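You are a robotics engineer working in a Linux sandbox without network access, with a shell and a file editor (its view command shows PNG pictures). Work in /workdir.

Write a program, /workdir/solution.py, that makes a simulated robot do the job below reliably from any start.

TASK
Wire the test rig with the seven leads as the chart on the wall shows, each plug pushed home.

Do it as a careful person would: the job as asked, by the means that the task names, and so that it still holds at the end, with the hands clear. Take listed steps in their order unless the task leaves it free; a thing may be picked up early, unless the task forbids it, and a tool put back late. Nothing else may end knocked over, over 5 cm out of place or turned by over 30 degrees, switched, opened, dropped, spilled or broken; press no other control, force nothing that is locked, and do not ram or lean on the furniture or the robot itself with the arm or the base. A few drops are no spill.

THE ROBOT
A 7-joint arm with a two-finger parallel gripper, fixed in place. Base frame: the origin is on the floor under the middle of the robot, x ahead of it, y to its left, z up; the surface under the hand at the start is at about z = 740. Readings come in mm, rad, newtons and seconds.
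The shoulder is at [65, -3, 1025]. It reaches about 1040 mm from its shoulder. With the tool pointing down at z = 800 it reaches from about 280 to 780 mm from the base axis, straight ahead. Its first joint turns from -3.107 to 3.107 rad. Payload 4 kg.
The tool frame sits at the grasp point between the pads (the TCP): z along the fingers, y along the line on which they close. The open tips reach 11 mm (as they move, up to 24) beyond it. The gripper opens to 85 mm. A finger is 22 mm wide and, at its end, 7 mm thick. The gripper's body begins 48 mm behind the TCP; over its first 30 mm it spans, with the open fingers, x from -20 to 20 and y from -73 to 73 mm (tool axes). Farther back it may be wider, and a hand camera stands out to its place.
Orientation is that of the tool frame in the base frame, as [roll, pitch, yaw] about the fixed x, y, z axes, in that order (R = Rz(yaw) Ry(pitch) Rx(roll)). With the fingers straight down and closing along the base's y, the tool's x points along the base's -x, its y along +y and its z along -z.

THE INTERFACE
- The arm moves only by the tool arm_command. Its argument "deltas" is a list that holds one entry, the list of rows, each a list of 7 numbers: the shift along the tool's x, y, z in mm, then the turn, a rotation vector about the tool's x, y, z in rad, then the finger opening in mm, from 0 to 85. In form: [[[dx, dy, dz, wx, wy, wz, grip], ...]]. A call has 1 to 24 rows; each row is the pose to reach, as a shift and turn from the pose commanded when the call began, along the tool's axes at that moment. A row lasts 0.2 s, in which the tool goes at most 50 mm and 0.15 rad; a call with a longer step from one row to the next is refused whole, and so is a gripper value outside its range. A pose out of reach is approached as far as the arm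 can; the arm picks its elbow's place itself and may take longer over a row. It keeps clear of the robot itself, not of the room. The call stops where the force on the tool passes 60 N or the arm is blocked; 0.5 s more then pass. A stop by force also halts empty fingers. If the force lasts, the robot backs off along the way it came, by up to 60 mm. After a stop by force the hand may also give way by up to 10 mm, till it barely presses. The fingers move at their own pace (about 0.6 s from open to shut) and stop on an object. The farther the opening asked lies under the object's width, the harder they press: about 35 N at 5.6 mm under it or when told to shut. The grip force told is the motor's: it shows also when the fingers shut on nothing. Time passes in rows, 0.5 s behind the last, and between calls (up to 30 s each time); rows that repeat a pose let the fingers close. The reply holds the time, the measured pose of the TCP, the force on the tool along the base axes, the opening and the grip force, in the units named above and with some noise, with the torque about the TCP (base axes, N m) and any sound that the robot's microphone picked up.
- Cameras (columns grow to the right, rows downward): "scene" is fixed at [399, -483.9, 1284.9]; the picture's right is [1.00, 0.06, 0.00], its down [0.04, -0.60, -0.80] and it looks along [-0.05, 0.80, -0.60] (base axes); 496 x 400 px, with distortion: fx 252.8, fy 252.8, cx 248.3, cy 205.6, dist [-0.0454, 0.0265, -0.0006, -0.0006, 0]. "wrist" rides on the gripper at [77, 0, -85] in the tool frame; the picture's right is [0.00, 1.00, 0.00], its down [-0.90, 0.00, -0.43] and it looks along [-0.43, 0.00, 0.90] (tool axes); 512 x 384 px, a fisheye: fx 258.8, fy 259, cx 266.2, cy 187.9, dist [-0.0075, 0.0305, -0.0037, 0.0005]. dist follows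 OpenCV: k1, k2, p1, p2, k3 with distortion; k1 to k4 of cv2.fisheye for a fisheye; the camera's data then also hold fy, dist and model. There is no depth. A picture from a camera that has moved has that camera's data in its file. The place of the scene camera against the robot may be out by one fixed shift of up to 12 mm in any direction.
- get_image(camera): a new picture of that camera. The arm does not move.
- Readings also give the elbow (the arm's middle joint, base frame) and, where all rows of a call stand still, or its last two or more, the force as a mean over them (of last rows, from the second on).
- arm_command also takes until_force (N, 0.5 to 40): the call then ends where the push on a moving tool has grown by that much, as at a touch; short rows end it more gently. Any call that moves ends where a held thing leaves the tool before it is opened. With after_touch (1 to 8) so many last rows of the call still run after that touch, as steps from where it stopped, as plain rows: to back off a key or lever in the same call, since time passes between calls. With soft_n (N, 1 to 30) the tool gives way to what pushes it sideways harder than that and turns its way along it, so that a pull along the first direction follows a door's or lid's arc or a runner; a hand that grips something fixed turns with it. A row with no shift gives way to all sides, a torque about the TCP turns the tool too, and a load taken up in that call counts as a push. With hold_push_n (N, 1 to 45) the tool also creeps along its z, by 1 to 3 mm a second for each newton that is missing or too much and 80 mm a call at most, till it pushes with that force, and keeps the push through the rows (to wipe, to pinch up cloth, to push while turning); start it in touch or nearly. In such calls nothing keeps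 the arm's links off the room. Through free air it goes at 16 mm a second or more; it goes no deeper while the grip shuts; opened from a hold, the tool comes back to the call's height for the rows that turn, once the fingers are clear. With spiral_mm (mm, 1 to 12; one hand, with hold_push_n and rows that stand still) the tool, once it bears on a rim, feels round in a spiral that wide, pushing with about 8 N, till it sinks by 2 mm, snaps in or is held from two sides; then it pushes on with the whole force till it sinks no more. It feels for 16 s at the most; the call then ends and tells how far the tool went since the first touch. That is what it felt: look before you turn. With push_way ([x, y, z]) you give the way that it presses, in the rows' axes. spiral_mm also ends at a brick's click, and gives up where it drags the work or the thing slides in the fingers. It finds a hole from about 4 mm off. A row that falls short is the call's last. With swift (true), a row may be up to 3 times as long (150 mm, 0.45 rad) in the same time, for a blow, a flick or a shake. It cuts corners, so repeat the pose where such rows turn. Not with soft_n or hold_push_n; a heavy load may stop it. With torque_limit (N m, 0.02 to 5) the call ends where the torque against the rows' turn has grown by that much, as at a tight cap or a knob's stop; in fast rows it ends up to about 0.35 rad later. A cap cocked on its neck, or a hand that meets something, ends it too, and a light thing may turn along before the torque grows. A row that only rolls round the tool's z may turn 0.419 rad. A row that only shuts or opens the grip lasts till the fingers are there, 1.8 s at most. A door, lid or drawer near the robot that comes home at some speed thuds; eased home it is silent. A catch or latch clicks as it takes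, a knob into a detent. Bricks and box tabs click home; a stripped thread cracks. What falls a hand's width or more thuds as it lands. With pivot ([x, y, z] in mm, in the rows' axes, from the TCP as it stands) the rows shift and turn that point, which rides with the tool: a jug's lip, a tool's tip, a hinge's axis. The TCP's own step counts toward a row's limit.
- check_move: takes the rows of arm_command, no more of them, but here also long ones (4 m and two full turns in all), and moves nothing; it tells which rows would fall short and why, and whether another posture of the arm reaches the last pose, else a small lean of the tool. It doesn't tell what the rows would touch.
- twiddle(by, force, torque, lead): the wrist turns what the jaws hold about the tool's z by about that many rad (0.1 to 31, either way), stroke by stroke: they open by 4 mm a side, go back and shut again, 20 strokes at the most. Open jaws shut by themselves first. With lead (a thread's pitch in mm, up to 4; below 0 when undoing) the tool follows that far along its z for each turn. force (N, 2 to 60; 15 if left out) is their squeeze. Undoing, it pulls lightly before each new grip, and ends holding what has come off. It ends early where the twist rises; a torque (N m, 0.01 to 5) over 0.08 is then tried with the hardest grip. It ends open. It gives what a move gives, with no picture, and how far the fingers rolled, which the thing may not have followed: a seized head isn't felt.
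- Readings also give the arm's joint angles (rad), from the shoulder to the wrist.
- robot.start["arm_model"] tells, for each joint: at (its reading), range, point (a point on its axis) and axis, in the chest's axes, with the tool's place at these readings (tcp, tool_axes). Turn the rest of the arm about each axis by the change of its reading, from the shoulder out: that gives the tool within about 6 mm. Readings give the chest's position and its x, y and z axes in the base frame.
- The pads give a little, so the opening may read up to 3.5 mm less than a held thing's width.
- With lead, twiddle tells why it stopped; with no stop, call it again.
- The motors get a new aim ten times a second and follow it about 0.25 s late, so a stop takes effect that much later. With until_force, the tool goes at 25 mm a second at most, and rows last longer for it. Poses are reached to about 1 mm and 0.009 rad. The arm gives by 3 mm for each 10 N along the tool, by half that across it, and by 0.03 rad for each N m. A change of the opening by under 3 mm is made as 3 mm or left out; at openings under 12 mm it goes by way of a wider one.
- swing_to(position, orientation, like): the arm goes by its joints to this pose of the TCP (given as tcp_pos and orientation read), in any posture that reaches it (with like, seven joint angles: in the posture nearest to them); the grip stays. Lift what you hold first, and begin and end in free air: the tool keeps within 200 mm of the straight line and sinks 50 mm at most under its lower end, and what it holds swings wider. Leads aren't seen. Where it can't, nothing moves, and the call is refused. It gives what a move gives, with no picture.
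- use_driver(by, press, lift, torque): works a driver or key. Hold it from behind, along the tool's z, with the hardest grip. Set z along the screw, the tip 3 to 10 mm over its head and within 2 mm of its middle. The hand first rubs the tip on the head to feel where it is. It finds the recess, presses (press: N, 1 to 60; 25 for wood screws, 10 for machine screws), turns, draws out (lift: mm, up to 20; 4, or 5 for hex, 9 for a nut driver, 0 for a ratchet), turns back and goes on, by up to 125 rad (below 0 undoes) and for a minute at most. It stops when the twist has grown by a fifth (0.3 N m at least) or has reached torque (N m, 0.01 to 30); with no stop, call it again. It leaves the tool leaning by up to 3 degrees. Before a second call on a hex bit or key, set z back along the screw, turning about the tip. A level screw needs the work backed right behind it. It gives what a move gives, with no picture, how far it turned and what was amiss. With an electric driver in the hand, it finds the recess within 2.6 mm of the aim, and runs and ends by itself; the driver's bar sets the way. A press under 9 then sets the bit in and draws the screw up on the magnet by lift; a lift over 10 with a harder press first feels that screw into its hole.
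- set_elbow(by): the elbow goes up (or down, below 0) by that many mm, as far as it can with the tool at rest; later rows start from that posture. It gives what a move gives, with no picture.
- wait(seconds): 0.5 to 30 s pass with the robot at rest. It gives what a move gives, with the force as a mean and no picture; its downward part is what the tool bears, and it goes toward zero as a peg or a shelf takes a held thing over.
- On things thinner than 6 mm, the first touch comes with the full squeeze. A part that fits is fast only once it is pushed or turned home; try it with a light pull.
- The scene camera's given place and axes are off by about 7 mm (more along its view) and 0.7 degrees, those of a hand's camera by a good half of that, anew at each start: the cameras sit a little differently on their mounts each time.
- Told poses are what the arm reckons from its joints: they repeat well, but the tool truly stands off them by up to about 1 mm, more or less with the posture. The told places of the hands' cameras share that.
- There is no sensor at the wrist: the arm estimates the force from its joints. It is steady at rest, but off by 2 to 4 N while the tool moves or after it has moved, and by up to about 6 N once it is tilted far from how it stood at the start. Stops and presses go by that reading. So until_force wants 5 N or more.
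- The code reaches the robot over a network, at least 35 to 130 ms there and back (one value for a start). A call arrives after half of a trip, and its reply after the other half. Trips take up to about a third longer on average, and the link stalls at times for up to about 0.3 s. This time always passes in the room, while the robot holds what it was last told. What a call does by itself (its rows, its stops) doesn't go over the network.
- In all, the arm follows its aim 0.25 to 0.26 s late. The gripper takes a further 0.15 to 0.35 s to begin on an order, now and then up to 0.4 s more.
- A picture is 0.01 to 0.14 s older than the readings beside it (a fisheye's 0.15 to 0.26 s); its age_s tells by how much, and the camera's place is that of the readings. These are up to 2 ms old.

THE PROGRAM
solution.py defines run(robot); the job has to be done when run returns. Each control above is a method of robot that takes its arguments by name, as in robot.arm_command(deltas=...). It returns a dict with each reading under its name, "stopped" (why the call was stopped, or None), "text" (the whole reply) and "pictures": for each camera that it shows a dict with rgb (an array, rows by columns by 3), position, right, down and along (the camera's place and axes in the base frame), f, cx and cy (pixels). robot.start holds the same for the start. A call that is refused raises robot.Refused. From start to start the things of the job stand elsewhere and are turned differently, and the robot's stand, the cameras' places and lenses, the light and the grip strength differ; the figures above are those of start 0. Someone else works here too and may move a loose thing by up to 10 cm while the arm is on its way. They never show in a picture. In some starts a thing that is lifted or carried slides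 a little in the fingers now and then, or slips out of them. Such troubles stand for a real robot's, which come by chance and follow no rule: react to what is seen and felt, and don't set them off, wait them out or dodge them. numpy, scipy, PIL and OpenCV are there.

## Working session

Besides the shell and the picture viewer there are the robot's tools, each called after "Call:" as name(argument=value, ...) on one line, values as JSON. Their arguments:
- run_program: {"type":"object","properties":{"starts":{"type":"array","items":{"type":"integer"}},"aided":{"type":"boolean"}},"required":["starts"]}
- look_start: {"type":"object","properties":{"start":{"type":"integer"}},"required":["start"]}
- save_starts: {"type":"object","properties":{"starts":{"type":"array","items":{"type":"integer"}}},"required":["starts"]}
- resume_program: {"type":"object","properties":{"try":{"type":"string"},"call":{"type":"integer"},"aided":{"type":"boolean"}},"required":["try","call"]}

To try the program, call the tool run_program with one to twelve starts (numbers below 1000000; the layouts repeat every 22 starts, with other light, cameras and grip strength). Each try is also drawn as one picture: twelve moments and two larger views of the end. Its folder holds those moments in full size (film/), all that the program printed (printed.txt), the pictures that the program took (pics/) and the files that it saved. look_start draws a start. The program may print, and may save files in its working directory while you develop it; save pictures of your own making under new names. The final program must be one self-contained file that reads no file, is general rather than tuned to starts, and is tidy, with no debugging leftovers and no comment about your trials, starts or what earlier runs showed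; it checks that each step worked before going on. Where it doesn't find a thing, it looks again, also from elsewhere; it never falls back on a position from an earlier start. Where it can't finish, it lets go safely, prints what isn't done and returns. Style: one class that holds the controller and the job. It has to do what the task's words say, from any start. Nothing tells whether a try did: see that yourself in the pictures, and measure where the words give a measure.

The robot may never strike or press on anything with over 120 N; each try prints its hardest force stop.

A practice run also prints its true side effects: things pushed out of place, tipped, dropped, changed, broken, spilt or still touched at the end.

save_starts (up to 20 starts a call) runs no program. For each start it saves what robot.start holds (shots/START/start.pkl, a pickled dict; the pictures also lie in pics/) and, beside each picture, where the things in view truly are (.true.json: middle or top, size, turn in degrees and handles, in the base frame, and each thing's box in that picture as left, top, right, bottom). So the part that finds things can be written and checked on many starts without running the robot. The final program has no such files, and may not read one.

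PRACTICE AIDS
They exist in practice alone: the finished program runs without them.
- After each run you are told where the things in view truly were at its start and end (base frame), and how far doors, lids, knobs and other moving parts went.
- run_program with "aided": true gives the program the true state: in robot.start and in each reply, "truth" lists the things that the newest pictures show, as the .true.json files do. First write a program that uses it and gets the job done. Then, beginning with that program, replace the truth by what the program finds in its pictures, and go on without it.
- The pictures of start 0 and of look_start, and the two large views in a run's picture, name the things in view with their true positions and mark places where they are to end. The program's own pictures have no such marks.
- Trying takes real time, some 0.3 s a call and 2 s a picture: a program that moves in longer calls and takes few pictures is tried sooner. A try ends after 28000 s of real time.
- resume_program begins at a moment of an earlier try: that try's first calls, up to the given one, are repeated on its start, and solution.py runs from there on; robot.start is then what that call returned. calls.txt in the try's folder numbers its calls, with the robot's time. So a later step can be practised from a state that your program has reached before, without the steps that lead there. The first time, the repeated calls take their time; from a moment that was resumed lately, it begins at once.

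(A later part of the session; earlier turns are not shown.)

```bash
cd /workdir && cat src/z_ctrl.py build.py off.py
```

```text
class Wiring:
    """The controller and the job."""

    def __init__(self, robot):
        self.robot = robot
        self.reading = robot.start
        self.origin, self.frame = np.zeros(3), np.eye(3)
        self.mount_error = np.zeros(6)
        self.opening = 85.0
        self.heard = ""
        self.at = None
        self.aim_place, self.aim_axes = self.measured()
        self.sockets, self.links = None, []
        self.seated = set()
        self.held = None
        self.failures = np.zeros(len(SOCKET_Y))

    # ------------------------------------------------------------ moving and looking

    def measured(self):
        """Place and axes of the tool in the working frame."""
        axes = Rotation.from_euler("xyz", self.reading["orientation"]).as_matrix()
        return (np.array(self.reading["tcp_pos"]) - self.origin) @ self.frame, self.frame.T @ axes

    def force(self):
        return np.array(self.reading.get("mean force", self.reading["contact_force"])) @ self.frame

    def set_frame(self, origin, heading):
        """Moves the working frame to this origin and heading, both given in the present one."""
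        axes = turned(heading)
        self.origin, self.frame = self.origin + self.frame @ origin, self.frame @ axes
        self.aim_place, self.aim_axes = (self.aim_place - origin) @ axes, axes.T @ self.aim_axes
        self.at = pose(self.aim_place, wrap(self.at.heading - heading), self.at.tilt)

    def in_base(self, target):
        return self.origin + self.frame @ target.place, self.frame @ hand_axes(target.heading, target.tilt)

    def possible(self, target, opening):
        """Whether the arm reaches the pose with room for the hand."""
        place, axes = self.in_base(target)
        reach = np.linalg.norm(place - WRIST_BEHIND * axes[:, 2] - SHOULDER)
        return 255 < reach < 715 and clearance(target, opening) > 2.5

    def swing(self, target):
        """Goes by the joints to a pose in free air, with the elbow up and the wrist untwisted."""
        place, axes = self.in_base(target)
        self.reading = self.robot.swing_to(position=place.tolist(), like=posture(place, axes).tolist(),
                                           orientation=Rotation.from_matrix(axes).as_euler("xyz").tolist())
        self.at, self.aim_place, self.aim_axes = target, target.place, hand_axes(target.heading, target.tilt)

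    def move(self, *targets, opening=None, step=48.0, rest=0, **options):
        """Goes through the poses in straight lines. Returns False if it was stopped or fell short."""
        self.opening = self.opening if opening is None else float(opening)
        path = [point for start, end in zip((self.at, *targets), targets) for point in between(start, end, step)]
        path += [path[-1]] * rest
        for first in range(0, len(path), 24):
            part = path[first:first + 24]
            rows = [[*(point.place - self.aim_place) @ self.aim_axes,
                     *Rotation.from_matrix(self.aim_axes.T @ hand_axes(point.heading, point.tilt)).as_rotvec(),
                     self.opening] for point in part]
            self.reading = self.robot.arm_command(deltas=[np.array(rows).tolist()], **options)
            self.heard += "".join(line for line in self.reading["text"].split("\n") if line.startswith("heard"))
            if self.reading["stopped"] or "out of reach" in self.reading["text"]:
                self.resync(part[len(part) // 2].heading)
                self.say("halted", self.at.place.round(), self.reading["stopped"], [l for l in self.reading["text"].split("\n") if "reach" in l])
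                return False
            self.at = part[-1]
            self.aim_place, self.aim_axes = self.at.place, hand_axes(self.at.heading, self.at.tilt)
        return True

    def resync(self, near_heading):
        """Takes the measured pose for the commanded one, as the robot does after a stop."""
        self.aim_place, self.aim_axes = self.measured()
        heading = np.arctan2(self.aim_axes[0, 1], -self.aim_axes[1, 1])
        self.at = pose(self.aim_place, near_heading + wrap(heading - near_heading), np.arctan2(self.aim_axes[2, 0], -self.aim_axes[2, 2]))

    def travel(self, target, opening=None, **options):
        """Goes to a pose through free air, by a way that keeps the hand off the devices."""
        widest = max(self.opening, opening or 0)
        back = [[shifted(end, [min(0, x - end.place[0]), 0, 0]) for end in (self.at, target)] for x in (-110, -170)]
        over = [shifted(end, max(0, 960 - end.place[2]) * UP) for end in (self.at, target)]
        for route in ([], *back, over):
            points = [point for start, end in zip((self.at, *route), (*route, target)) for point in between(start, end, 20)]
            gaps = [clearance(point, widest) for point in (self.at, *points)]
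            if min(gaps) >= min(12, gaps[0] - 0.5, gaps[-1] - 0.5):
                break
        if not self.move(*route, target, opening=opening, **options):
            raise RuntimeError("the arm could not go where it should")

    def view_of(self, picture):
        left, _, right = np.linalg.svd(np.column_stack([picture["right"], picture["down"], picture["along"]]))
        tcp, tool = self.measured()
        view = SimpleNamespace(
            rgb=picture["rgb"], focal=np.array([picture["f"], picture["fy"]]), dist=list(picture["dist"]),
            centre=np.array([picture["cx"], picture["cy"]]), tcp=tcp, tool=tool, opening=self.reading["width"],
            told_place=(np.array(picture["position"]) - self.origin) @ self.frame, told_axes=self.frame.T @ left @ right)
        mount(view, self.mount_error)
        view.clear = unhidden(view)
        return view

    def look(self, target=None, opening=None):
        """Goes to the pose, if any, comes to rest and takes a picture with the hand's camera."""
        if target:
            self.travel(target, opening, rest=2)
        return self.view_of(self.robot.get_image(camera="wrist")["pictures"]["wrist"])

    def overlook(self, y, x=-150.0):
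        """Takes a picture from high above the table, and there brings the arm back into its usual posture."""
        target = camera_pose([x, y, 1085], 0, rad(20))
        self.travel(target, rest=2)
        if abs(self.reading["joint angles"] - posture(*self.in_base(target))).max() > 0.6:
            self.swing(target)
        return self.look()

    def say(self, *words):
        print(f"{self.reading['time']:.0f}", *words)

    # ------------------------------------------------------------ getting to know the rig

    def find_rig(self):
        """Finds the rig, measures its sockets and calibrates the hand's camera on them."""
        middle = search_rig(self.view_of(self.reading["pictures"]["wrist"]))[1]
        towards = np.arctan2(middle[1], middle[0])
        for azimuth in (towards, towards + 0.4, towards - 0.4, 0.0, 0.8, -0.8, 1.6, -1.6):
            self.origin, self.frame = np.zeros(3), np.eye(3)
            self.swing(camera_pose(430 * ahead(azimuth) + 1110 * UP, azimuth, rad(25)))
            heading, middle, score = search_rig(self.look())
            if score < 3:
                continue
            self.set_frame(middle - SOCKET_Z * UP, heading)
            views = []
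            for y in (290, 100, -100, -290):
                views.append(self.overlook(y))
                views += [self.look(camera_pose([0, y, 965] - 125 * ahead(yaw), yaw, rad(30))) for yaw in rad([28, -28])]
            rig = fit_rig(views)
            self.say("rig", rig.mount_error[:3].round(1), rig.seen, round(rig.misfit, 2))
            if (rig.seen > 1).sum() >= 11 and rig.misfit < 0.5:
                self.set_frame(rig.origin, rig.heading)
                self.mount_error, self.sockets = rig.mount_error, rig.sockets
                return
            self.overlook(0)
        raise RuntimeError("the rig was not found")

    def find_links(self):
        """Reads from the chart which sockets belong together."""
        self.overlook(0)
        for x, y, z in ((-30, 0, 1150), (-10, 60, 1180), (-10, -60, 1180), (10, 0, 1150)):
            self.links = read_chart(self.look(camera_pose([x, y, z], 0, rad(68))))
            if self.links:
                return
        raise RuntimeError("the chart could not be read")

    # ------------------------------------------------------------ choosing what to do next

    def partner(self, socket):
        return next(sum(link) - socket for link in self.links if socket in link)

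    def open_sockets(self, colour):
        return [k for k, own in enumerate(SOCKET_COLOURS) if own == colour and k not in self.seated]

    def survey(self):
        """Looks over the table. Returns the views and the loose plugs."""
        side = 1 if self.at.place[1] > 0 else -1
        self.move(self.at, opening=0)
        views = [self.overlook(side * y) for y in (190, -190)]
        colours = [colour for colour in COLOURS if self.open_sockets(colour)]
        found = distinct([plug for view in views for plug in find_plugs(view, colours)])
        plugs = [plug for colour in colours for plug in [p for p in found if p.colour == colour][:len(self.open_sockets(colour))]]
        self.say("survey", [(p.colour[:3], *p.spot.round().astype(int).tolist(), round(np.degrees(p.heading)), round(float(p.score), 1)) for p in plugs])
        return views, plugs

    def assign(self, views, plugs, colour):
        """Which loose plug of this colour may go next into which socket."""
        plugs = sorted((plug for plug in plugs if plug.colour == colour), key=lambda plug: -plug.spot[1])
        free = self.open_sockets(colour)
        if len(plugs) < len(free):
            return []
        begun = [k for k in free if self.partner(k) in self.seated]
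        leads = [plugs]
        if len(plugs) > 2:
            plan = cable_evidence(views, colour)
            ends = [where(plug) for plug in plugs] + [np.array([-15, SOCKET_Y[self.partner(k)], 0]) for k in begun]
            costs = np.array([[cost for cost, _ in trace(plan, end, ends)] for end in ends])
            costs = np.minimum(costs, costs.T)
            for (i, first), (j, second) in combinations(enumerate(plugs), 2):
                costs[i, j] += 4 * abs(wrap(first.heading - second.heading)) + 0.02 * np.linalg.norm(first.spot - second.spot)
            costs[:len(plugs), len(plugs):] += 0.02 * 100
            ranked = sorted((sum(costs[pair] for pair in option), option) for option in pairings(list(range(len(ends)))))
            self.say("pairs", colour, [(round(c), o) for c, o in ranked])
            if begun:
                return [(plugs[i], begun[j - len(plugs)]) for i, j in ranked[0][1] if i < len(plugs) <= j]
            leads = sorted(([plugs[i], plugs[j]] for i, j in ranked[0][1]), key=lambda lead: -lead[0].spot[1] - lead[1].spot[1])
        if begun:
            return list(zip(plugs, begun))
        moves = []
        for (first, second), link in zip(leads, [link for link in self.links if link[0] in free]):
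            left = ahead(first.heading + np.pi / 2) + ahead(second.heading + np.pi / 2)
            moves += zip((first, second) if (first.spot - second.spot) @ left[:2] > 0 else (second, first), link)
        return moves

    def next_move(self):
        """The plug and socket to do next: easy to grip, and not burying other plugs under its cable."""
        views, plugs = self.survey()
        routes = {k: hanging_route(k, self.partner(k)) for k in range(len(SOCKET_Y)) if k not in self.seated}
        ranked = []
        for colour in COLOURS:
            for plug, socket in self.assign(views, plugs, colour):
                route = routes[socket] if self.partner(socket) in self.seated else routes[socket][:18]
                buries = sum(in_the_way(other, route) for other in plugs if other.colour != colour)
                exposed = max([in_the_way(plug, route) for k, route in routes.items() if SOCKET_COLOURS[k] != colour], default=0)
                grip = choose_grip(plug)
                ranked.append((min(grip.cost, 3) + buries - 0.6 * exposed + self.failures[socket], plug, socket, grip.cost, buries, exposed))
        if not ranked:
            raise RuntimeError("no loose plug is to be seen")
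        ranked.sort(key=lambda entry: entry[0])
        self.say("choices", [(e[2], *[round(float(x), 1) for x in e[3:]]) for e in ranked])
        return ranked[0][1:3]

    # ------------------------------------------------------------ handling a plug

    def holding(self, front, heading):
        """The hand's pose that brings the middle of the held plug's front to this place."""
        return pose(front - hand_axes(heading, self.held.tilt) @ self.held.front, heading, self.held.tilt)

    def held_front(self):
        place, axes = self.measured()
        return place + axes @ self.held.front

    def close_look(self, plug, tilt):
        """Hovers over the plug and measures it anew. Returns None if it isn't there any more."""
        view = self.look(drawn_back(grip_pose(plug, tilt, USUAL_GRIP), 70), PLUGS[plug.colour][0] + 14)
        near = [other for other in find_plugs(view, [plug.colour], plug.spot - 25, plug.spot + 25)
                if np.linalg.norm(other.spot - plug.spot) < 15 and abs(wrap(other.heading - plug.heading)) < 0.5]
        if not near:
            return None
        refine(near[0])
        near[0].heading = plug.heading + wrap(near[0].heading - plug.heading)
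        return near[0]

    def pick(self, plug, tilt, grip):
        """Grips the plug and lifts it. Returns False, with the hand empty and clear, if that fails."""
        width, height, _ = PLUGS[plug.colour]
        target = grip_pose(plug, tilt, grip)
        self.move(drawn_back(target, 16), opening=grip.opening, step=20)
        self.move(target, until_force=10)
        if np.linalg.norm(self.measured()[0] - target.place) < 3:
            self.move(self.at, opening=0, rest=3)
            place, axes = self.measured()
            front = np.append(around(where(plug), [(BODY / 2, 0)])[0], TABLE_Z + height / 2)
            self.held = SimpleNamespace(colour=plug.colour, tilt=tilt, front=(front - place) @ axes * [1, 0, 1])
            self.say("gripped", self.reading["width"], self.reading["finger_force"], self.held.front.round(1))
            self.look()
            if abs(self.reading["width"] - width) < 1.5:
                self.move(shifted(self.at, [-8, 0, 55]), step=20)
                return True
        self.let_go(grip.opening)
        return False

    def let_go(self, opening):
        self.move(self.at, opening=opening, rest=3)
        self.held = None
        self.move(drawn_back(self.at, 55), step=30)

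    def set_down(self, spot, heading):
        """Lays the held plug on the table with its middle at this spot."""
        width, height, _ = PLUGS[self.held.colour]
        target = self.holding(np.append(spot, TABLE_Z + height / 2 + 0.5) + BODY / 2 * ahead(heading), heading)
        self.travel(shifted(target, 55 * UP), step=25)
        self.move(shifted(target, 14 * UP), step=20)
        self.move(target, until_force=6)
        self.let_go(width + 10)

    def push(self, socket, offset):
        """Pushes the held plug at the socket. Returns whether it snapped home."""
        tip = PLUGS[self.held.colour][2]
        mouth = self.sockets[socket] + [-tip, *offset]
        self.move(self.holding(mouth - [5, 0, 0], 0), step=8, rest=2)
        mouth = mouth + np.clip(mouth - self.held_front(), -1.5, 1.5) * [0, 1, 1]
        idle, self.heard = self.force(), ""
        for travel in np.arange(8, 60, 5):
            going = self.move(self.holding(mouth + [travel, 0, 0], 0), step=4, rest=2)
            depth, load = self.held_front()[0] - mouth[0], idle[0] - self.force()[0]
            self.say("  push", travel, round(depth, 1), (idle - self.force()).round(), self.reading["width"], self.heard)
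            if "snap" in self.heard:
                self.move(self.holding(mouth + [min(depth, tip), 0, 0], 0), step=8)
                return True
            if not going or load > 50 or (depth < 2 and load > 8) or depth > tip + 5:
                break
        self.move(self.holding(mouth - [5, 0, 0], 0), step=8)
        return False

    def plug_in(self, socket):
        """Carries the held plug to its socket and pushes it home. Returns whether that worked."""
        width, _, tip = PLUGS[self.held.colour]
        self.travel(self.holding(self.sockets[socket] + [-tip - 25, 0, 16], 0), step=25, rest=2)
        self.look()
        for offset in ((0, 0), (0, -2.5), (0, 2.5), (2.5, 0), (-2.5, 0), (0, -5)):
            if self.reading["width"] < width - 2:
                self.say("lost the plug")
                self.let_go(width + 10)
                return False
            if self.push(socket, offset):
                self.let_go(width + 10)
                return True
        self.set_down(np.array([-110, SOCKET_Y[socket]]), 0)
        return False

    def tilt_for(self, plug, socket):
        """The least tilt of the hand that allows both to grip the plug and to push it home, or None."""
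        opening = PLUGS[plug.colour][0] + 14
        seated = SimpleNamespace(spot=np.array([-BODY / 2, SOCKET_Y[socket]]), heading=0.0)
        for tilt in rad([15, 25, 35, 45]):
            grip = grip_pose(plug, tilt, USUAL_GRIP)
            home = shifted(grip_pose(seated, tilt, USUAL_GRIP), (SOCKET_Z - TABLE_Z - 6) * UP)
            poses = (grip, drawn_back(grip, 70), shifted(grip, 55 * UP), home, drawn_back(home, 55), shifted(home, [-40, 0, 16]))
            if all(self.possible(target, opening) for target in poses):
                return tilt
        return None

    def serve(self, plug, socket):
        """Brings one plug to its socket. Returns whether it is home."""
        tilt = self.tilt_for(plug, socket)
        aside = tilt is None
        tilt = rad(15) if aside else tilt
        self.say("== socket", socket, plug.colour, "tilt", round(np.degrees(tilt)), aside)
        plug = self.close_look(plug, tilt)
        if plug is None:
            self.say("not there")
            return False
        grip = choose_grip(plug)
        self.say("plug", plug.spot.round(1), round(np.degrees(plug.heading)), {k: round(float(v), 2) for k, v in vars(grip).items()})
        if not self.pick(plug, tilt, grip):
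            return False
        if aside:
            self.set_down(np.array([-100, SOCKET_Y[socket]]), 0)
            return False
        return self.plug_in(socket)

    def work(self):
        self.find_rig()
        self.find_links()
        for _ in range(22):
            if len(self.seated) == len(SOCKET_Y):
                break
            plug, socket = self.next_move()
            if self.serve(plug, socket):
                self.seated.add(socket)
            else:
                self.failures[socket] += 0.5
        self.survey()
        print("seated", sorted(self.seated))


USUAL_GRIP = SimpleNamespace(back=4, aside=0)


def run(robot):
    Wiring(robot).work()
import glob,sys
code=''.join(open(f).read() for f in sorted(glob.glob('/workdir/src/[a-z]_*.py')))
open('/workdir/main.py','w').write(code)
REC='''

class _Rec:
    def __init__(s, r):
        s.r = r; s.start = r.start; s.Refused = r.Refused; s.log = [('start', {}, s.lean(r.start))]
    def lean(s, rep):
        rep = dict(rep)
        if rep.get('pictures'):
            rep['pictures'] = {c: {k: v for k, v in p.items() if k != 'rgb'} for c, p in rep['pictures'].items()}
        return rep
    def __getattr__(s, name):
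        def call(**kw):
            try:
                rep = getattr(s.r, name)(**kw)
            except s.Refused as e:
                s.log.append((name, kw, str(e))); raise
            s.log.append((name, kw, s.lean(rep)))
            return rep
        return call


_run = run
def run(robot):
    import pickle
    rec = _Rec(robot)
    try:
        _run(rec)
    finally:
        pickle.dump(rec.log, open('log.pkl', 'wb'))
'''
open('/workdir/solution.py','w').write(code if 'final' in sys.argv else code+REC)
import sys,glob,pickle,cv2,time; sys.path.insert(0,'/workdir')
import main
from main import *
def records(run):
    log=pickle.load(open(run+'/log.pkl','rb'))
    files={c:sorted(glob.glob(f'{run}/pics/*_{c}.png'),key=lambda f:int(f.split('/')[-1].split('_')[0])) for c in('wrist','scene')}
    for n,kw,r in log:
        if isinstance(r,dict):
            for c,p in (r.get('pictures') or {}).items():
                f=files[c].pop(0); p['rgb']=cv2.imread(f)[...,::-1].copy(); p['file']=f
    return log
def views(run,origin=None,heading=None,err=None):
    log=records(run); w=Wiring(SimpleNamespace(start=log[0][2])); out=[]
    if origin is not None: w.origin,w.frame=origin,turned(heading)
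    if err is not None: w.mount_error=err
    for n,kw,r in log:
        if n=='get_image' or n=='start':
            if 'wrist' in r['pictures']:
                v=w.view_of(r['pictures']['wrist']); v.file=r['pictures']['wrist']['file']; out.append(v)
        elif isinstance(r,dict) and 'tcp_pos' in r: w.reading=r
    return out
```

```bash
cd /workdir && python3 build.py && python3 -c "import main"
```

```text
(no output)
```

Call:
run_program(starts=[2])

```text
start 2: the program crashed; ended at 787 s after 495 calls; force stops 1, the hardest at 86 N; side effects: rig usb lead3 is still touched; picture: runs/010_start2/film.png
truly, at the start (base frame, mm): red power lead middle [366.0, 278.0, 743.0]; red power plug middle [478.0, 308.0, 746.0], turned -87.0 degrees; red power plug middle [480.0, 260.0, 746.0], turned -87.0 degrees; yellow network lead middle [307.0, 181.0, 743.0]; yellow network plug middle [423.0, 164.0, 747.0], turned -110.0 degrees; yellow network plug middle [406.0, 119.0, 747.0], turned -110.0 degrees; red power lead middle [424.0, -2.0, 743.0]; red power plug middle [513.0, 74.0, 746.0], turned -61.0 degrees; red power plug middle [534.0, 30.0, 746.0], turned -62.0 degrees; blue usb lead middle [359.0, -50.0, 744.0]; blue usb plug middle [474.0, -53.0, 746.0], turned -106.0 degrees; blue usb plug middle [463.0, -99.0, 746.0], turned -99.0 degrees; black video lead middle [390.0, -131.0, 743.0]; black video plug middle [502.0, -156.0, 746.0], turned -115.0 degrees; black video plug middle [483.0, -200.0, 746.0], turned -115.0 degrees; green audio lead middle [310.0, -261.0, 742.0]
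truly, at the end (base frame, mm): red power lead middle [461.0, 238.0, 761.0]; red power plug middle [570.0, 302.0, 780.0], turned -90.0 degrees; red power plug middle [570.0, 175.0, 780.0], turned -90.0 degrees; yellow network lead middle [459.0, 31.0, 751.0]; yellow network plug middle [568.0, 45.0, 779.0], turned -97.0 degrees; yellow network plug middle [564.0, 65.0, 747.0], turned -59.0 degrees; red power lead middle [461.0, 59.0, 761.0]; red power plug middle [570.0, 122.0, 780.0], turned -90.0 degrees; red power plug middle [570.0, -5.0, 780.0], turned -90.0 degrees; blue usb lead middle [490.0, -166.0, 833.0]; blue usb plug middle [569.0, -53.0, 780.0], turned -88.0 degrees; blue usb plug middle [565.0, -214.0, 793.0], turned -88.0 degrees; black video lead middle [464.0, -181.0, 762.0]; black video plug middle [569.0, -102.0, 780.0], turned -90.0 degrees; black video plug middle [569.0, -260.0, 780.0], turned -91.0 degrees; green audio lead middle [475.0, -266.0, 765.0]
77 plug [-101.8 -372.9] -47 {'back': 4.0, 'aside': 0.0, 'opening': 35.0, 'blocked': 0.01, 'cost': 0.01}
682 gripped 20.8 39.0 [ 9.7 -0.  33.2]
689   push 8 1.1 [12. -4. -3.] 20.8 
693   push 8 -0.9 [15. -5. -6.] 20.8 
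697   push 8 1.1 [ 9. -1. -3.] 20.8 
702   push 8 2.0 [11. -2. -3.] 20.8 
703   push 13 3.5 [16. -3. -5.] 20.8 
704   push 18 7.5 [21. -4. -6.] 20.8 heard: snap
728 survey [('yel', -20, 128, 30, 1.4), ('bla', -82, -94, -27, 1.5), ('bla', -100, -138, -21, 1.1)]
728 choices [(7, 0.0, 0.0, 0.0), (1, 1.0, 0.0, 0.0), (10, 6.9, 0.0, 0.0)]
728 == socket 7 black tilt 15 False
731 plug [-82.7 -93.1] -22 {'back': 14.0, 'aside': 4.5, 'opening': 35.0, 'blocked': 1.51, 'cost': 1.72}
736 gripped 20.8 38.8 [23.3  0.  32.6]
742   push 8 2.5 [ 9. -1. -3.] 20.8 
744   push 13 7.5 [11. -2. -3.] 20.8 heard: snap
761 survey [('yel', -21, 128, 27, 1.4), ('bla', -82, -154, -36, 1.3)]
761 choices [(10, 0.3, 0.0, 0.0), (1, 1.1, 0.0, 0.0)]
761 == socket 10 black tilt 15 False
764 plug [ -82.  -154.2] -42 {'back': 4.0, 'aside': 0.0, 'opening': 35.0, 'blocked': 0.42, 'cost': 0.57}
769 gripped 20.8 39.1 [13.1  0.  29.9]
776   push 8 2.5 [ 9. -1. -4.] 20.8 
778   push 13 3.7 [15. -2. -7.] 20.8 
779   push 18 7.3 [19. -4. -7.] 20.8 
780   push 23 8.6 [22. -3. -9.] 20.8 heard: snap
787 halted [-102. -171.  866.] stopped in row 4: the force on the tool passed its limit at 86 N (the readings are from after the stop); the commanded pose is now the measured one []
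Traceback (most recent call last):
  File "solution.py", line 945, in run
    _run(rec)
    ~~~~^^^^^
  File "solution.py", line 918, in run
    Wiring(robot).work()
    ~~~~~~~~~~~~~~~~~~^^
  File "solution.py", line 905, in work
    plug, socket = self.next_move()
                   ~~~~~~~~~~~~~~^^
  File "solution.py", line 763, in next_move
    views, plugs = self.survey()
                   ~~~~~~~~~~~^^
  File "solution.py", line 725, in survey
    views = [self.overlook(side * y) for y in (190, -190)]
             ~~~~~~~~~~~~~^^^^^^^^^^
  File "solution.py", line 670, in overlook
    self.travel(target, rest=2)
    ~~~~~~~~~~~^^^^^^^^^^^^^^^^
  File "solution.py", line 648, in travel
    raise RuntimeError("the arm could not go where it should")
RuntimeError: the arm could not go where it should
```

```bash
cd /workdir && cat runs/010_start2/printed.txt | cut -c1-330
```

```text
70 rig [0.7 6.3 2.4] [2 3 5 6 5 5 3 5 4 5 6 5 4 3] 0.15
91 survey [('red', -70, 137, 27, 1.5), ('red', -50, 94, 27, 1.5), ('red', -103, 322, 3, 1.4), ('red', -106, 370, 0, 1.4), ('yel', -164, 227, -21, 1.4), ('yel', -182, 178, -24, 1.0), ('blu', -110, 10, -15, 1.5), ('blu', -120, -36, -9, 1.5), ('gre', -158, -196, -12, 1.4), ('gre', -168, -242, -12, 1.4), ('bla', -52, -308, 15, 1.5),
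91 pairs red [(18, [(0, 1), (2, 3)]), (181, [(0, 2), (1, 3)]), (216, [(0, 3), (1, 2)])]
91 pairs black [(10, [(0, 1), (2, 3)]), (168, [(0, 2), (1, 3)]), (197, [(0, 3), (1, 2)])]
91 choices [(5, 0.0, 0.0, 1.0), (13, 0.0, 0.0, 0.2), (2, 0.0, 0.5, 0.9), (0, 0.0, 0.0, 0.0), (6, 0.0, 0.0, 0.0), (11, 0.0, 0.6, 1.0), (10, 0.0, 0.8, 1.0), (7, 0.0, 1.0, 1.0), (9, 0.0, 1.0, 1.0), (3, 0.0, 0.8, 0.4), (1, 0.0, 0.9, 0.5), (12, 0.0, 1.2, 0.6), (8, 0.0, 1.3, 0.8), (4, 1.1, 1.4, 0.8)]
91 == socket 5 red tilt 15 False
96 plug [-50.7  93.1] 29 {'back': 4.0, 'aside': 0.0, 'opening': 27.0, 'blocked': 0.0, 'cost': 0.02}
101 gripped 13.2 39.0 [13.7  0.  29.6]
108   push 8 2.9 [ 9. -0. -1.] 13.2 
109   push 13 4.4 [15. -1. -5.] 13.2 
111   push 18 8.2 [17. -0. -8.] 12.7 heard: snap
121 survey [('red', -104, 322, 0, 1.5), ('red', -65, 142, 24, 1.5), ('red', -105, 370, 6, 1.4), ('yel', -164, 227, -18, 1.4), ('yel', -10, 448, -93, 1.0), ('blu', -120, -36, -9, 1.5), ('blu', -108, 8, -12, 1.5), ('gre', -168, -242, -12, 1.4), ('gre', -157, -196, -12, 1.4), ('bla', -52, -308, 12, 1.5), ('bla', -102, -137, -27, 1.
121 pairs red [(23, [(0, 1), (2, 3)]), (175, [(0, 2), (1, 3)]), (212, [(0, 3), (1, 2)])]
121 pairs black [(10, [(0, 1), (2, 3)]), (167, [(0, 2), (1, 3)]), (195, [(0, 3), (1, 2)])]
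121 choices [(3, 0.0, 0.0, 0.3), (13, 0.0, 0.0, 0.2), (4, 0.0, 0.3, 0.5), (11, 0.0, 0.6, 1.0), (6, 0.1, 0.0, 0.0), (10, 0.0, 0.8, 1.0), (7, 0.0, 1.0, 1.0), (9, 0.0, 1.0, 1.0), (12, 0.0, 1.2, 0.6), (8, 0.0, 1.3, 0.8), (1, 2.8, 0.9, 0.0)]
121 == socket 3 red tilt 15 False
126 plug [-66.1 141.2] 23 {'back': 4.0, 'aside': 0.0, 'opening': 27.0, 'blocked': 0.0, 'cost': 0.0}
130 gripped 12.7 39.4 [13.9  0.  29.3]
137   push 8 1.2 [11. -0. -2.] 12.7 
141   push 8 -0.4 [15. -0. -5.] 12.7 
145   push 8 2.0 [ 9. -1. -2.] 12.7 
146   push 13 3.3 [16.  1. -3.] 12.7 
148   push 18 4.4 [22.  1. -5.] 12.7 
150   push 23 8.4 [24.  1. -7.] 12.7 heard: snap
167 survey [('red', -104, 322, 0, 1.5), ('red', -106, 370, 0, 1.4), ('yel', -164, 227, -18, 1.4), ('yel', -10, 447, -93, 1.0), ('blu', -113, 11, -15, 1.5), ('blu', -121, -36, -6, 1.5), ('gre', -158, -196, -9, 1.4), ('gre', -167, -244, -12, 1.4), ('bla', -51, -310, 9, 1.5), ('bla', -102, -138, -24, 1.5), ('bla', -82, -94, -21, 1.
167 pairs black [(10, [(0, 1), (2, 3)]), (167, [(0, 2), (1, 3)]), (195, [(0, 3), (1, 2)])]
167 choices [(4, 0.0, 0.0, 0.5), (13, 0.0, 0.0, 0.1), (2, 0.0, 0.5, 0.9), (0, 0.0, 0.0, 0.0), (6, 0.1, 0.0, 0.0), (11, 0.0, 0.7, 1.0), (10, 0.0, 0.8, 1.0), (7, 0.0, 1.0, 1.0), (9, 0.0, 1.0, 1.0), (12, 0.0, 1.1, 0.7), (8, 0.0, 1.2, 0.8), (1, 2.7, 0.9, 0.0)]
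167 == socket 4 yellow tilt 15 False
172 plug [-164.2  227. ] -21 {'back': 14.0, 'aside': 4.5, 'opening': 30.0, 'blocked': 0.14, 'cost': 0.32}
176 gripped 15.9 38.6 [23.7  0.  32.1]
184   push 8 5.0 [ 5. -0. -2.] 15.9 
185   push 13 7.1 [11.  0. -4.] 15.9 
187   push 18 11.4 [12.  0. -4.] 15.9 heard: snap
200 survey [('red', -102, 322, 0, 1.5), ('red', -106, 370, 3, 1.4), ('yel', -24, 126, 30, 1.5), ('blu', -112, 10, -21, 1.5), ('blu', -120, -36, -9, 1.5), ('gre', -158, -196, -12, 1.4), ('gre', -168, -242, -9, 1.4), ('bla', -52, -308, 15, 1.5), ('bla', -101, -138, -24, 1.5), ('bla', -82, -92, -30, 1.5), ('bla', -40, -355, 15, 1.5
200 pairs black [(10, [(0, 1), (2, 3)]), (167, [(0, 2), (1, 3)]), (197, [(0, 3), (1, 2)])]
200 choices [(2, 0.0, 0.0, 0.9), (13, 0.0, 0.0, 0.2), (0, 0.0, 0.0, 0.0), (6, 0.0, 0.0, 0.0), (11, 0.0, 0.6, 1.0), (10, 0.0, 0.8, 1.0), (7, 0.0, 1.0, 1.0), (9, 0.0, 1.0, 1.0), (8, 0.0, 1.2, 0.8), (12, 0.0, 1.2, 0.6), (1, 0.0, 0.9, 0.0)]
200 == socket 2 red tilt 15 False
205 plug [-104.7  322.2] 2 {'back': 4.0, 'aside': 0.0, 'opening': 27.0, 'blocked': 0.0, 'cost': 0.0}
209 gripped 12.7 38.4 [13.6 -0.  29.8]
216   push 8 3.5 [ 7.  0. -1.] 12.7 
218   push 13 5.6 [10. -0. -3.] 12.7 
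219   push 18 8.7 [15.  0. -5.] 12.7 heard: snap
232 survey [('red', -99, 370, 48, 1.5), ('yel', -24, 126, 30, 1.5), ('blu', -121, -36, -9, 1.5), ('blu', -113, 11, -15, 1.5), ('gre', -158, -196, -9, 1.4), ('gre', -168, -242, -9, 1.4), ('bla', -52, -309, 15, 1.5), ('bla', -101, -138, -24, 1.5), ('bla', -82, -94, -27, 1.5), ('bla', -40, -356, 15, 1.5)]
232 pairs black [(9, [(0, 1), (2, 3)]), (168, [(0, 2), (1, 3)]), (197, [(0, 3), (1, 2)])]
232 choices [(13, 0.0, 0.0, 0.1), (0, 0.0, 0.0, 0.0), (1, 0.0, 0.0, 0.0), (11, 0.0, 0.6, 1.0), (6, 0.1, 0.0, 0.0), (10, 0.0, 0.8, 1.0), (7, 0.0, 1.0, 1.0), (9, 0.0, 1.0, 1.0), (12, 0.0, 1.1, 0.6), (8, 0.0, 1.2, 0.8)]
232 == socket 13 black tilt 45 False
236 plug [ -41.2 -357.2] 14 {'back': 4.0, 'aside': 0.0, 'opening': 35.0, 'blocked': 0.18, 'cost': 0.18}
241 gripped 20.8 38.9 [ 5.2  0.  35.1]
247   push 8 1.0 [12. -3. -3.] 20.8 
251   push 8 1.0 [13. -2. -3.] 20.8 
255   push 8 -1.3 [17. -3. -4.] 20.8 
259   push 8 1.7 [11. -1. -2.] 20.8 
263   push 8 -1.6 [16. -4. -2.] 20.8 
267   push 8 -1.3 [17. -4. -2.] 20.8 
285 survey [('red', -99, 370, 48, 1.5), ('yel', -24, 126, 30, 1.5), ('blu', -120, -36, -9, 1.5), ('blu', -112, 11, -15, 1.5), ('gre', -159, -196, -12, 1.4), ('gre', -169, -242, -12, 1.4), ('bla', -101, -138, -24, 1.5), ('bla', -82, -308, -9, 1.5), ('bla', -82, -94, -24, 1.5), ('bla', -104, -368, -12, 1.5)]
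285 pairs black [(10, [(0, 1), (2, 3)]), (148, [(0, 2), (1, 3)]), (185, [(0, 3), (1, 2)])]
285 choices [(0, 0.0, 0.0, 0.0), (11, 0.0, 0.6, 1.0), (1, 0.0, 0.0, 0.0), (6, 0.1, 0.0, 0.0), (10, 0.0, 0.8, 1.0), (7, 0.0, 1.0, 1.0), (9, 0.0, 1.0, 1.0), (13, 0.0, 0.0, 0.0), (12, 0.0, 1.0, 0.6), (8, 0.0, 1.2, 0.8)]
285 == socket 0 red tilt 15 False
289 plug [-100.7  369.9] 45 {'back': 4.0, 'aside': 0.0, 'opening': 27.0, 'blocked': 0.0, 'cost': 0.01}
293 gripped 12.7 37.9 [13.7 -0.  29.7]
301   push 8 2.7 [12.  3. -4.] 12.7 
302   push 13 4.1 [16.  3. -6.] 12.7 
304   push 18 8.2 [18.  4. -5.] 12.7 heard: snap
314 survey [('yel', -24, 126, 30, 1.5), ('blu', -120, -36, -9, 1.5), ('blu', -111, 10, -21, 1.5), ('gre', -158, -196, -12, 1.4), ('gre', -168, -242, -12, 1.4), ('bla', -100, -137, -24, 1.5), ('bla', -80, -94, -27, 1.5), ('bla', -81, -308, -9, 1.5), ('bla', -104, -368, -12, 1.4)]
314 pairs black [(10, [(0, 1), (2, 3)]), (149, [(0, 2), (1, 3)]), (187, [(0, 3), (1, 2)])]
314 choices [(1, 0.0, 0.0, 0.0), (6, 0.0, 0.0, 0.0), (11, 0.0, 0.6, 1.0), (10, 0.0, 0.8, 1.0), (7, 0.0, 1.0, 1.0), (9, 0.0, 1.0, 1.0), (13, 0.0, 0.0, 0.0), (12, 0.1, 1.0, 0.6), (8, 0.0, 1.2, 0.8)]
314 == socket 1 yellow tilt 25 False
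318 plug [-25.4 126.7] 32 {'back': 4.0, 'aside': 2.5, 'opening': 25.0, 'blocked': 0.97, 'cost': 1.2}
343 survey [('yel', -24, 126, 30, 1.5), ('blu', -121, -36, -9, 1.5), ('blu', -112, 11, -18, 1.5), ('gre', -158, -196, -12, 1.4), ('gre', -168, -242, -12, 1.4), ('bla', -101, -137, -24, 1.5), ('bla', -82, -308, -9, 1.5), ('bla', -81, -94, -27, 1.5), ('bla', -104, -368, -15, 1.5)]
343 pairs black [(11, [(0, 1), (2, 3)]), (148, [(0, 2), (1, 3)]), (185, [(0, 3), (1, 2)])]
343 choices [(11, 0.0, 0.6, 1.0), (6, 0.1, 0.0, 0.0), (10, 0.0, 0.8, 1.0), (7, 0.0, 1.0, 1.0), (9, 0.0, 1.0, 1.0), (13, 0.0, 0.0, 0.0), (12, 0.0, 1.0, 0.6), (8, 0.0, 1.2, 0.8), (1, 0.4, 0.0, 0.0)]
343 == socket 11 black tilt 25 False
346 plug [ -81.1 -308.9] -7 {'back': 4.0, 'aside': 0.0, 'opening': 35.0, 'blocked': 0.0, 'cost': 0.0}
351 gripped 20.8 39.0 [11.1  0.  33.6]
358   push 8 2.0 [11. -3. -3.] 20.8 
362   push 8 -0.3 [14. -2. -4.] 20.8 
366   push 8 2.2 [11. -0. -3.] 20.8 
367   push 13 3.5 [17. -2. -5.] 20.8 
368   push 18 8.5 [19. -2. -5.] 20.8 heard: snap
382 survey [('yel', -24, 126, 30, 1.5), ('blu', -120, -36, -9, 1.5), ('blu', -112, 11, -15, 1.5), ('gre', -158, -196, -12, 1.4), ('gre', -169, -242, -12, 1.4), ('bla', -102, -138, -24, 1.5), ('bla', -90, -375, -48, 1.5), ('bla', -82, -94, -24, 1.5)]
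382 pairs black [(11, [(0, 1), (2, 3)]), (106, [(0, 3), (1, 2)]), (135, [(0, 2), (1, 3)])]
382 choices [(12, 0.2, 0.0, 0.6), (6, 0.1, 0.0, 0.0), (9, 0.0, 1.0, 1.0), (8, 0.2, 1.2, 0.8), (1, 0.5, 0.0, 0.0), (13, 0.0, 0.6, 0.0)]
382 == socket 12 green tilt 35 False
388 plug [-168.2 -242.6] -11 {'back': 4.0, 'aside': -2.25, 'opening': 26.0, 'blocked': 0.0, 'cost': 0.03}
393 gripped 11.9 39.6 [ 9.4 -0.  33. ]
400   push 8 6.7 [ 4. -1.  0.] 11.9 
401   push 13 8.5 [ 9. -2. -1.] 11.9 
403   push 18 13.3 [11. -3. -2.] 11.9 heard: snap
416 survey [('yel', -24, 126, 30, 1.5), ('blu', -121, -36, -9, 1.5), ('blu', -112, 11, -15, 1.5), ('gre', -133, -167, 48, 1.4), ('bla', -82, -92, -30, 1.5), ('bla', -102, -137, -24, 1.5), ('bla', -5, -254, -3, 1.0)]
416 pairs black [(54, [(0, 1), (2, 3)]), (123, [(0, 3), (1, 2)]), (125, [(0, 2), (1, 3)])]
416 choices [(6, 0.1, 0.0, 0.0), (13, 0.0, 0.0, 0.0), (8, 0.0, 1.3, 0.8), (9, 0.0, 1.5, 1.0), (1, 0.5, 0.0, 0.0)]
416 == socket 6 blue tilt 15 False
420 plug [-112.4   11.1] -18 {'back': 4.0, 'aside': 4.5, 'opening': 32.0, 'blocked': 0.07, 'cost': 0.15}
424 gripped 18.1 38.7 [13.3  0.  29.9]
431   push 8 2.8 [ 9. -2. -4.] 18.1 
432   push 13 6.8 [12. -1. -5.] 18.1 heard: snap
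445 survey [('yel', -24, 126, 33, 1.5), ('blu', -86, -68, -36, 1.5), ('gre', -133, -166, 45, 1.4), ('bla', -102, -137, -24, 1.5), ('bla', -82, -93, -21, 1.4), ('bla', -6, -252, 0, 1.1)]
445 pairs black [(53, [(0, 1), (2, 3)]), (124, [(0, 3), (1, 2)]), (125, [(0, 2), (1, 3)])]
445 choices [(13, 0.0, 0.0, 0.0), (1, 0.5, 0.0, 0.0), (8, 0.0, 1.9, 0.8), (9, 0.9, 1.5, 0.6)]
445 == socket 13 black tilt 15 True
449 not there
458 survey [('yel', -24, 126, 30, 1.5), ('blu', -86, -68, -33, 1.5), ('gre', -133, -167, 48, 1.4), ('bla', -100, -138, -21, 1.5), ('bla', -82, -94, -21, 1.3), ('bla', -3, -254, 0, 1.0)]
458 pairs black [(53, [(0, 1), (2, 3)]), (125, [(0, 3), (1, 2)]), (127, [(0, 2), (1, 3)])]
458 choices [(1, 0.5, 0.0, 0.0), (13, 0.0, 0.0, 0.0), (8, 0.0, 1.8, 0.8), (9, 1.0, 1.5, 0.6)]
458 == socket 1 yellow tilt 25 False
462 plug [-24.8 126.7] 33 {'back': 4.0, 'aside': 2.5, 'opening': 25.0, 'blocked': 1.57, 'cost': 1.84}
480 survey [('yel', -20, 128, 27, 1.4), ('blu', -88, -68, -33, 1.5), ('gre', -133, -167, 48, 1.4), ('bla', -102, -138, -21, 1.5), ('bla', -82, -94, -21, 1.4), ('bla', -310, -164, -180, 1.1)]
480 pairs black [(67, [(0, 1), (2, 3)]), (102, [(0, 2), (1, 3)]), (102, [(0, 3), (1, 2)])]
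480 choices [(8, 0.0, 1.9, 0.8), (13, 0.5, 0.0, 0.0), (9, 0.8, 1.5, 0.6), (1, 1.3, 0.0, 0.0)]
480 == socket 8 green tilt 15 False
485 plug [-134.  -168.6] 47 {'back': 4.0, 'aside': 0.0, 'opening': 26.0, 'blocked': 0.01, 'cost': 0.02}
490 gripped 11.9 39.3 [13.5  0.  29.6]
497   push 8 3.5 [ 9. -0. -2.] 11.9 
499   push 13 7.2 [11. -1. -2.] 11.9 
500   push 18 8.4 [16. -1. -5.] 11.9 
502   push 23 12.7 [18. -1. -5.] 11.9 heard: snap
512 survey [('yel', -22, 126, 27, 1.4), ('blu', -86, -68, -33, 1.5), ('bla', -46, -388, -36, 1.5), ('bla', -101, -138, -21, 1.3), ('bla', -80, -96, -30, 1.2)]
512 pairs black [(12, [(0, 1), (2, 3)]), (117, [(0, 3), (1, 2)]), (145, [(0, 2), (1, 3)])]
512 choices [(13, 0.0, 0.0, 0.0), (9, 1.0, 1.0, 0.6), (1, 1.3, 0.0, 0.0)]
512 == socket 13 black tilt 35 False
517 plug [ -45.1 -390.3] -33 {'back': 4.0, 'aside': 0.0, 'opening': 35.0, 'blocked': 0.0, 'cost': 0.0}
521 gripped 21.3 38.8 [ 9.4 -0.  33. ]
528   push 8 -0.1 [14. -3. -4.] 21.3 
532   push 8 -0.5 [15. -3. -7.] 20.8 
536   push 8 1.7 [12. -3. -3.] 20.8 
540   push 8 -0.7 [14. -4. -3.] 20.8 
544   push 8 -0.5 [13. -1. -3.] 20.8 
548   push 8 -0.8 [13. -2. -4.] 20.8 
569 survey [('yel', -20, 128, 27, 1.4), ('blu', -87, -68, -33, 1.5), ('bla', -102, -372, -51, 1.5), ('bla', -101, -138, -21, 1.4), ('bla', -82, -94, -30, 1.2)]
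569 pairs black [(11, [(0, 1), (2, 3)]), (100, [(0, 3), (1, 2)]), (119, [(0, 2), (1, 3)])]
569 choices [(13, 0.0, 0.0, 0.0), (9, 0.9, 1.0, 0.6), (1, 1.2, 0.0, 0.0)]
569 == socket 13 black tilt 35 False
574 plug [-101.5 -373. ] -49 {'back': 4.0, 'aside': 0.0, 'opening': 35.0, 'blocked': 0.02, 'cost': 0.02}
578 gripped 20.8 38.6 [ 9.7 -0.  33. ]
586   push 8 1.2 [12. -3. -4.] 20.8 
590   push 8 -0.3 [14. -2. -4.] 20.8 
594   push 8 -1.1 [14. -4. -4.] 20.8 
598   push 8 1.7 [ 9. -1. -1.] 20.8 
602   push 8 -1.2 [15. -3. -4.] 20.8 
606   push 8 -1.0 [15. -4. -4.] 20.8 
636 survey [('yel', -20, 128, 27, 1.4), ('blu', -86, -68, -33, 1.5), ('bla', -102, -371, -51, 1.5), ('bla', -101, -138, -21, 1.3), ('bla', -82, -94, -30, 1.2)]
636 pairs black [(12, [(0, 1), (2, 3)]), (102, [(0, 3), (1, 2)]), (123, [(0, 2), (1, 3)])]
636 choices [(9, 1.0, 1.0, 0.6), (13, 0.0, 0.0, 0.0), (1, 1.2, 0.0, 0.0)]
636 == socket 9 blue tilt 15 False
640 plug [-87.7 -67.7] -35 {'back': 14.0, 'aside': 2.5, 'opening': 27.0, 'blocked': 0.59, 'cost': 0.84}
644 gripped 18.1 38.6 [23.4  0.  32.5]
652   push 8 2.3 [11. -1. -3.] 18.1 
653   push 13 4.9 [16. -1. -5.] 18.1 
654   push 18 7.3 [19. -2. -6.] 18.1 heard: snap
672 survey [('yel', -20, 128, 27, 1.4), ('bla', -82, -94, -27, 1.5), ('bla', -101, -372, -51, 1.5), ('bla', -100, -138, -21, 1.1)]
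672 pairs black [(12, [(0, 1), (2, 3)]), (105, [(0, 3), (1, 2)]), (125, [(0, 2), (1, 3)])]
672 choices [(13, 0.0, 0.0, 0.0), (1, 1.1, 0.0, 0.0)]
672 == socket 13 black tilt 35 False
677 plug [-101.8 -372.9] -47 {'back': 4.0, 'aside': 0.0, 'opening': 35.0, 'blocked': 0.01, 'cost': 0.01}
682 gripped 20.8 39.0 [ 9.7 -0.  33.2]
689   push 8 1.1 [12. -4. -3.] 20.8 
693   push 8 -0.9 [15. -5. -6.] 20.8 
697   push 8 1.1 [ 9. -1. -3.] 20.8 
702   push 8 2.0 [11. -2. -3.] 20.8 
703   push 13 3.5 [16. -3. -5.] 20.8 
704   push 18 7.5 [21. -4. -6.] 20.8 heard: snap
728 survey [('yel', -20, 128, 30, 1.4), ('bla', -82, -94, -27, 1.5), ('bla', -100, -138, -21, 1.1)]
728 choices [(7, 0.0, 0.0, 0.0), (1, 1.0, 0.0, 0.0), (10, 6.9, 0.0, 0.0)]
728 == socket 7 black tilt 15 False
731 plug [-82.7 -93.1] -22 {'back': 14.0, 'aside': 4.5, 'opening': 35.0, 'blocked': 1.51, 'cost': 1.72}
736 gripped 20.8 38.8 [23.3  0.  32.6]
742   push 8 2.5 [ 9. -1. -3.] 20.8 
744   push 13 7.5 [11. -2. -3.] 20.8 heard: snap
761 survey [('yel', -21, 128, 27, 1.4), ('bla', -82, -154, -36, 1.3)]
761 choices [(10, 0.3, 0.0, 0.0), (1, 1.1, 0.0, 0.0)]
761 == socket 10 black tilt 15 False
764 plug [ -82.  -154.2] -42 {'back': 4.0, 'aside': 0.0, 'opening': 35.0, 'blocked': 0.42, 'cost': 0.57}
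769 gripped 20.8 39.1 [13.1  0.  29.9]
776   push 8 2.5 [ 9. -1. -4.] 20.8 
778   push 13 3.7 [15. -2. -7.] 20.8 
779   push 18 7.3 [19. -4. -7.] 20.8 
780   push 23 8.6 [22. -3. -9.] 20.8 heard: snap
787 halted [-102. -171.  866.] stopped in row 4: the force on the tool passed its limit at 86 N (the readings are from after the stop); the commanded pose is now the measured one []
Traceback (most recent call last):
  File "solution.py", line 945, in run
    _run(rec)
    ~~~~^^^^^
  File "solution.py", line 918, in run
    Wiring(robot).work()
    ~~~~~~~~~~~~~~~~~~^^
  File "solution.py", line 905, in work
    plug, socket = self.next_move()
                   ~~~~~~~~~~~~~~^^
  File "solution.py", line 763, in next_move
    views, plugs = self.survey()
                   ~~~~~~~~~~~^^
  File "solution.py", line 725, in survey
    views = [self.overlook(side * y) for y in (190, -190)]
             ~~~~~~~~~~~~~^^^^^^^^^^
  File "solution.py", line 670, in overlook
    self.travel(target, rest=2)
    ~~~~~~~~~~~^^^^^^^^^^^^^^^^
  File "solution.py", line 648, in travel
    raise RuntimeError("the arm could not go where it should")
RuntimeError: the arm could not go where it should
```

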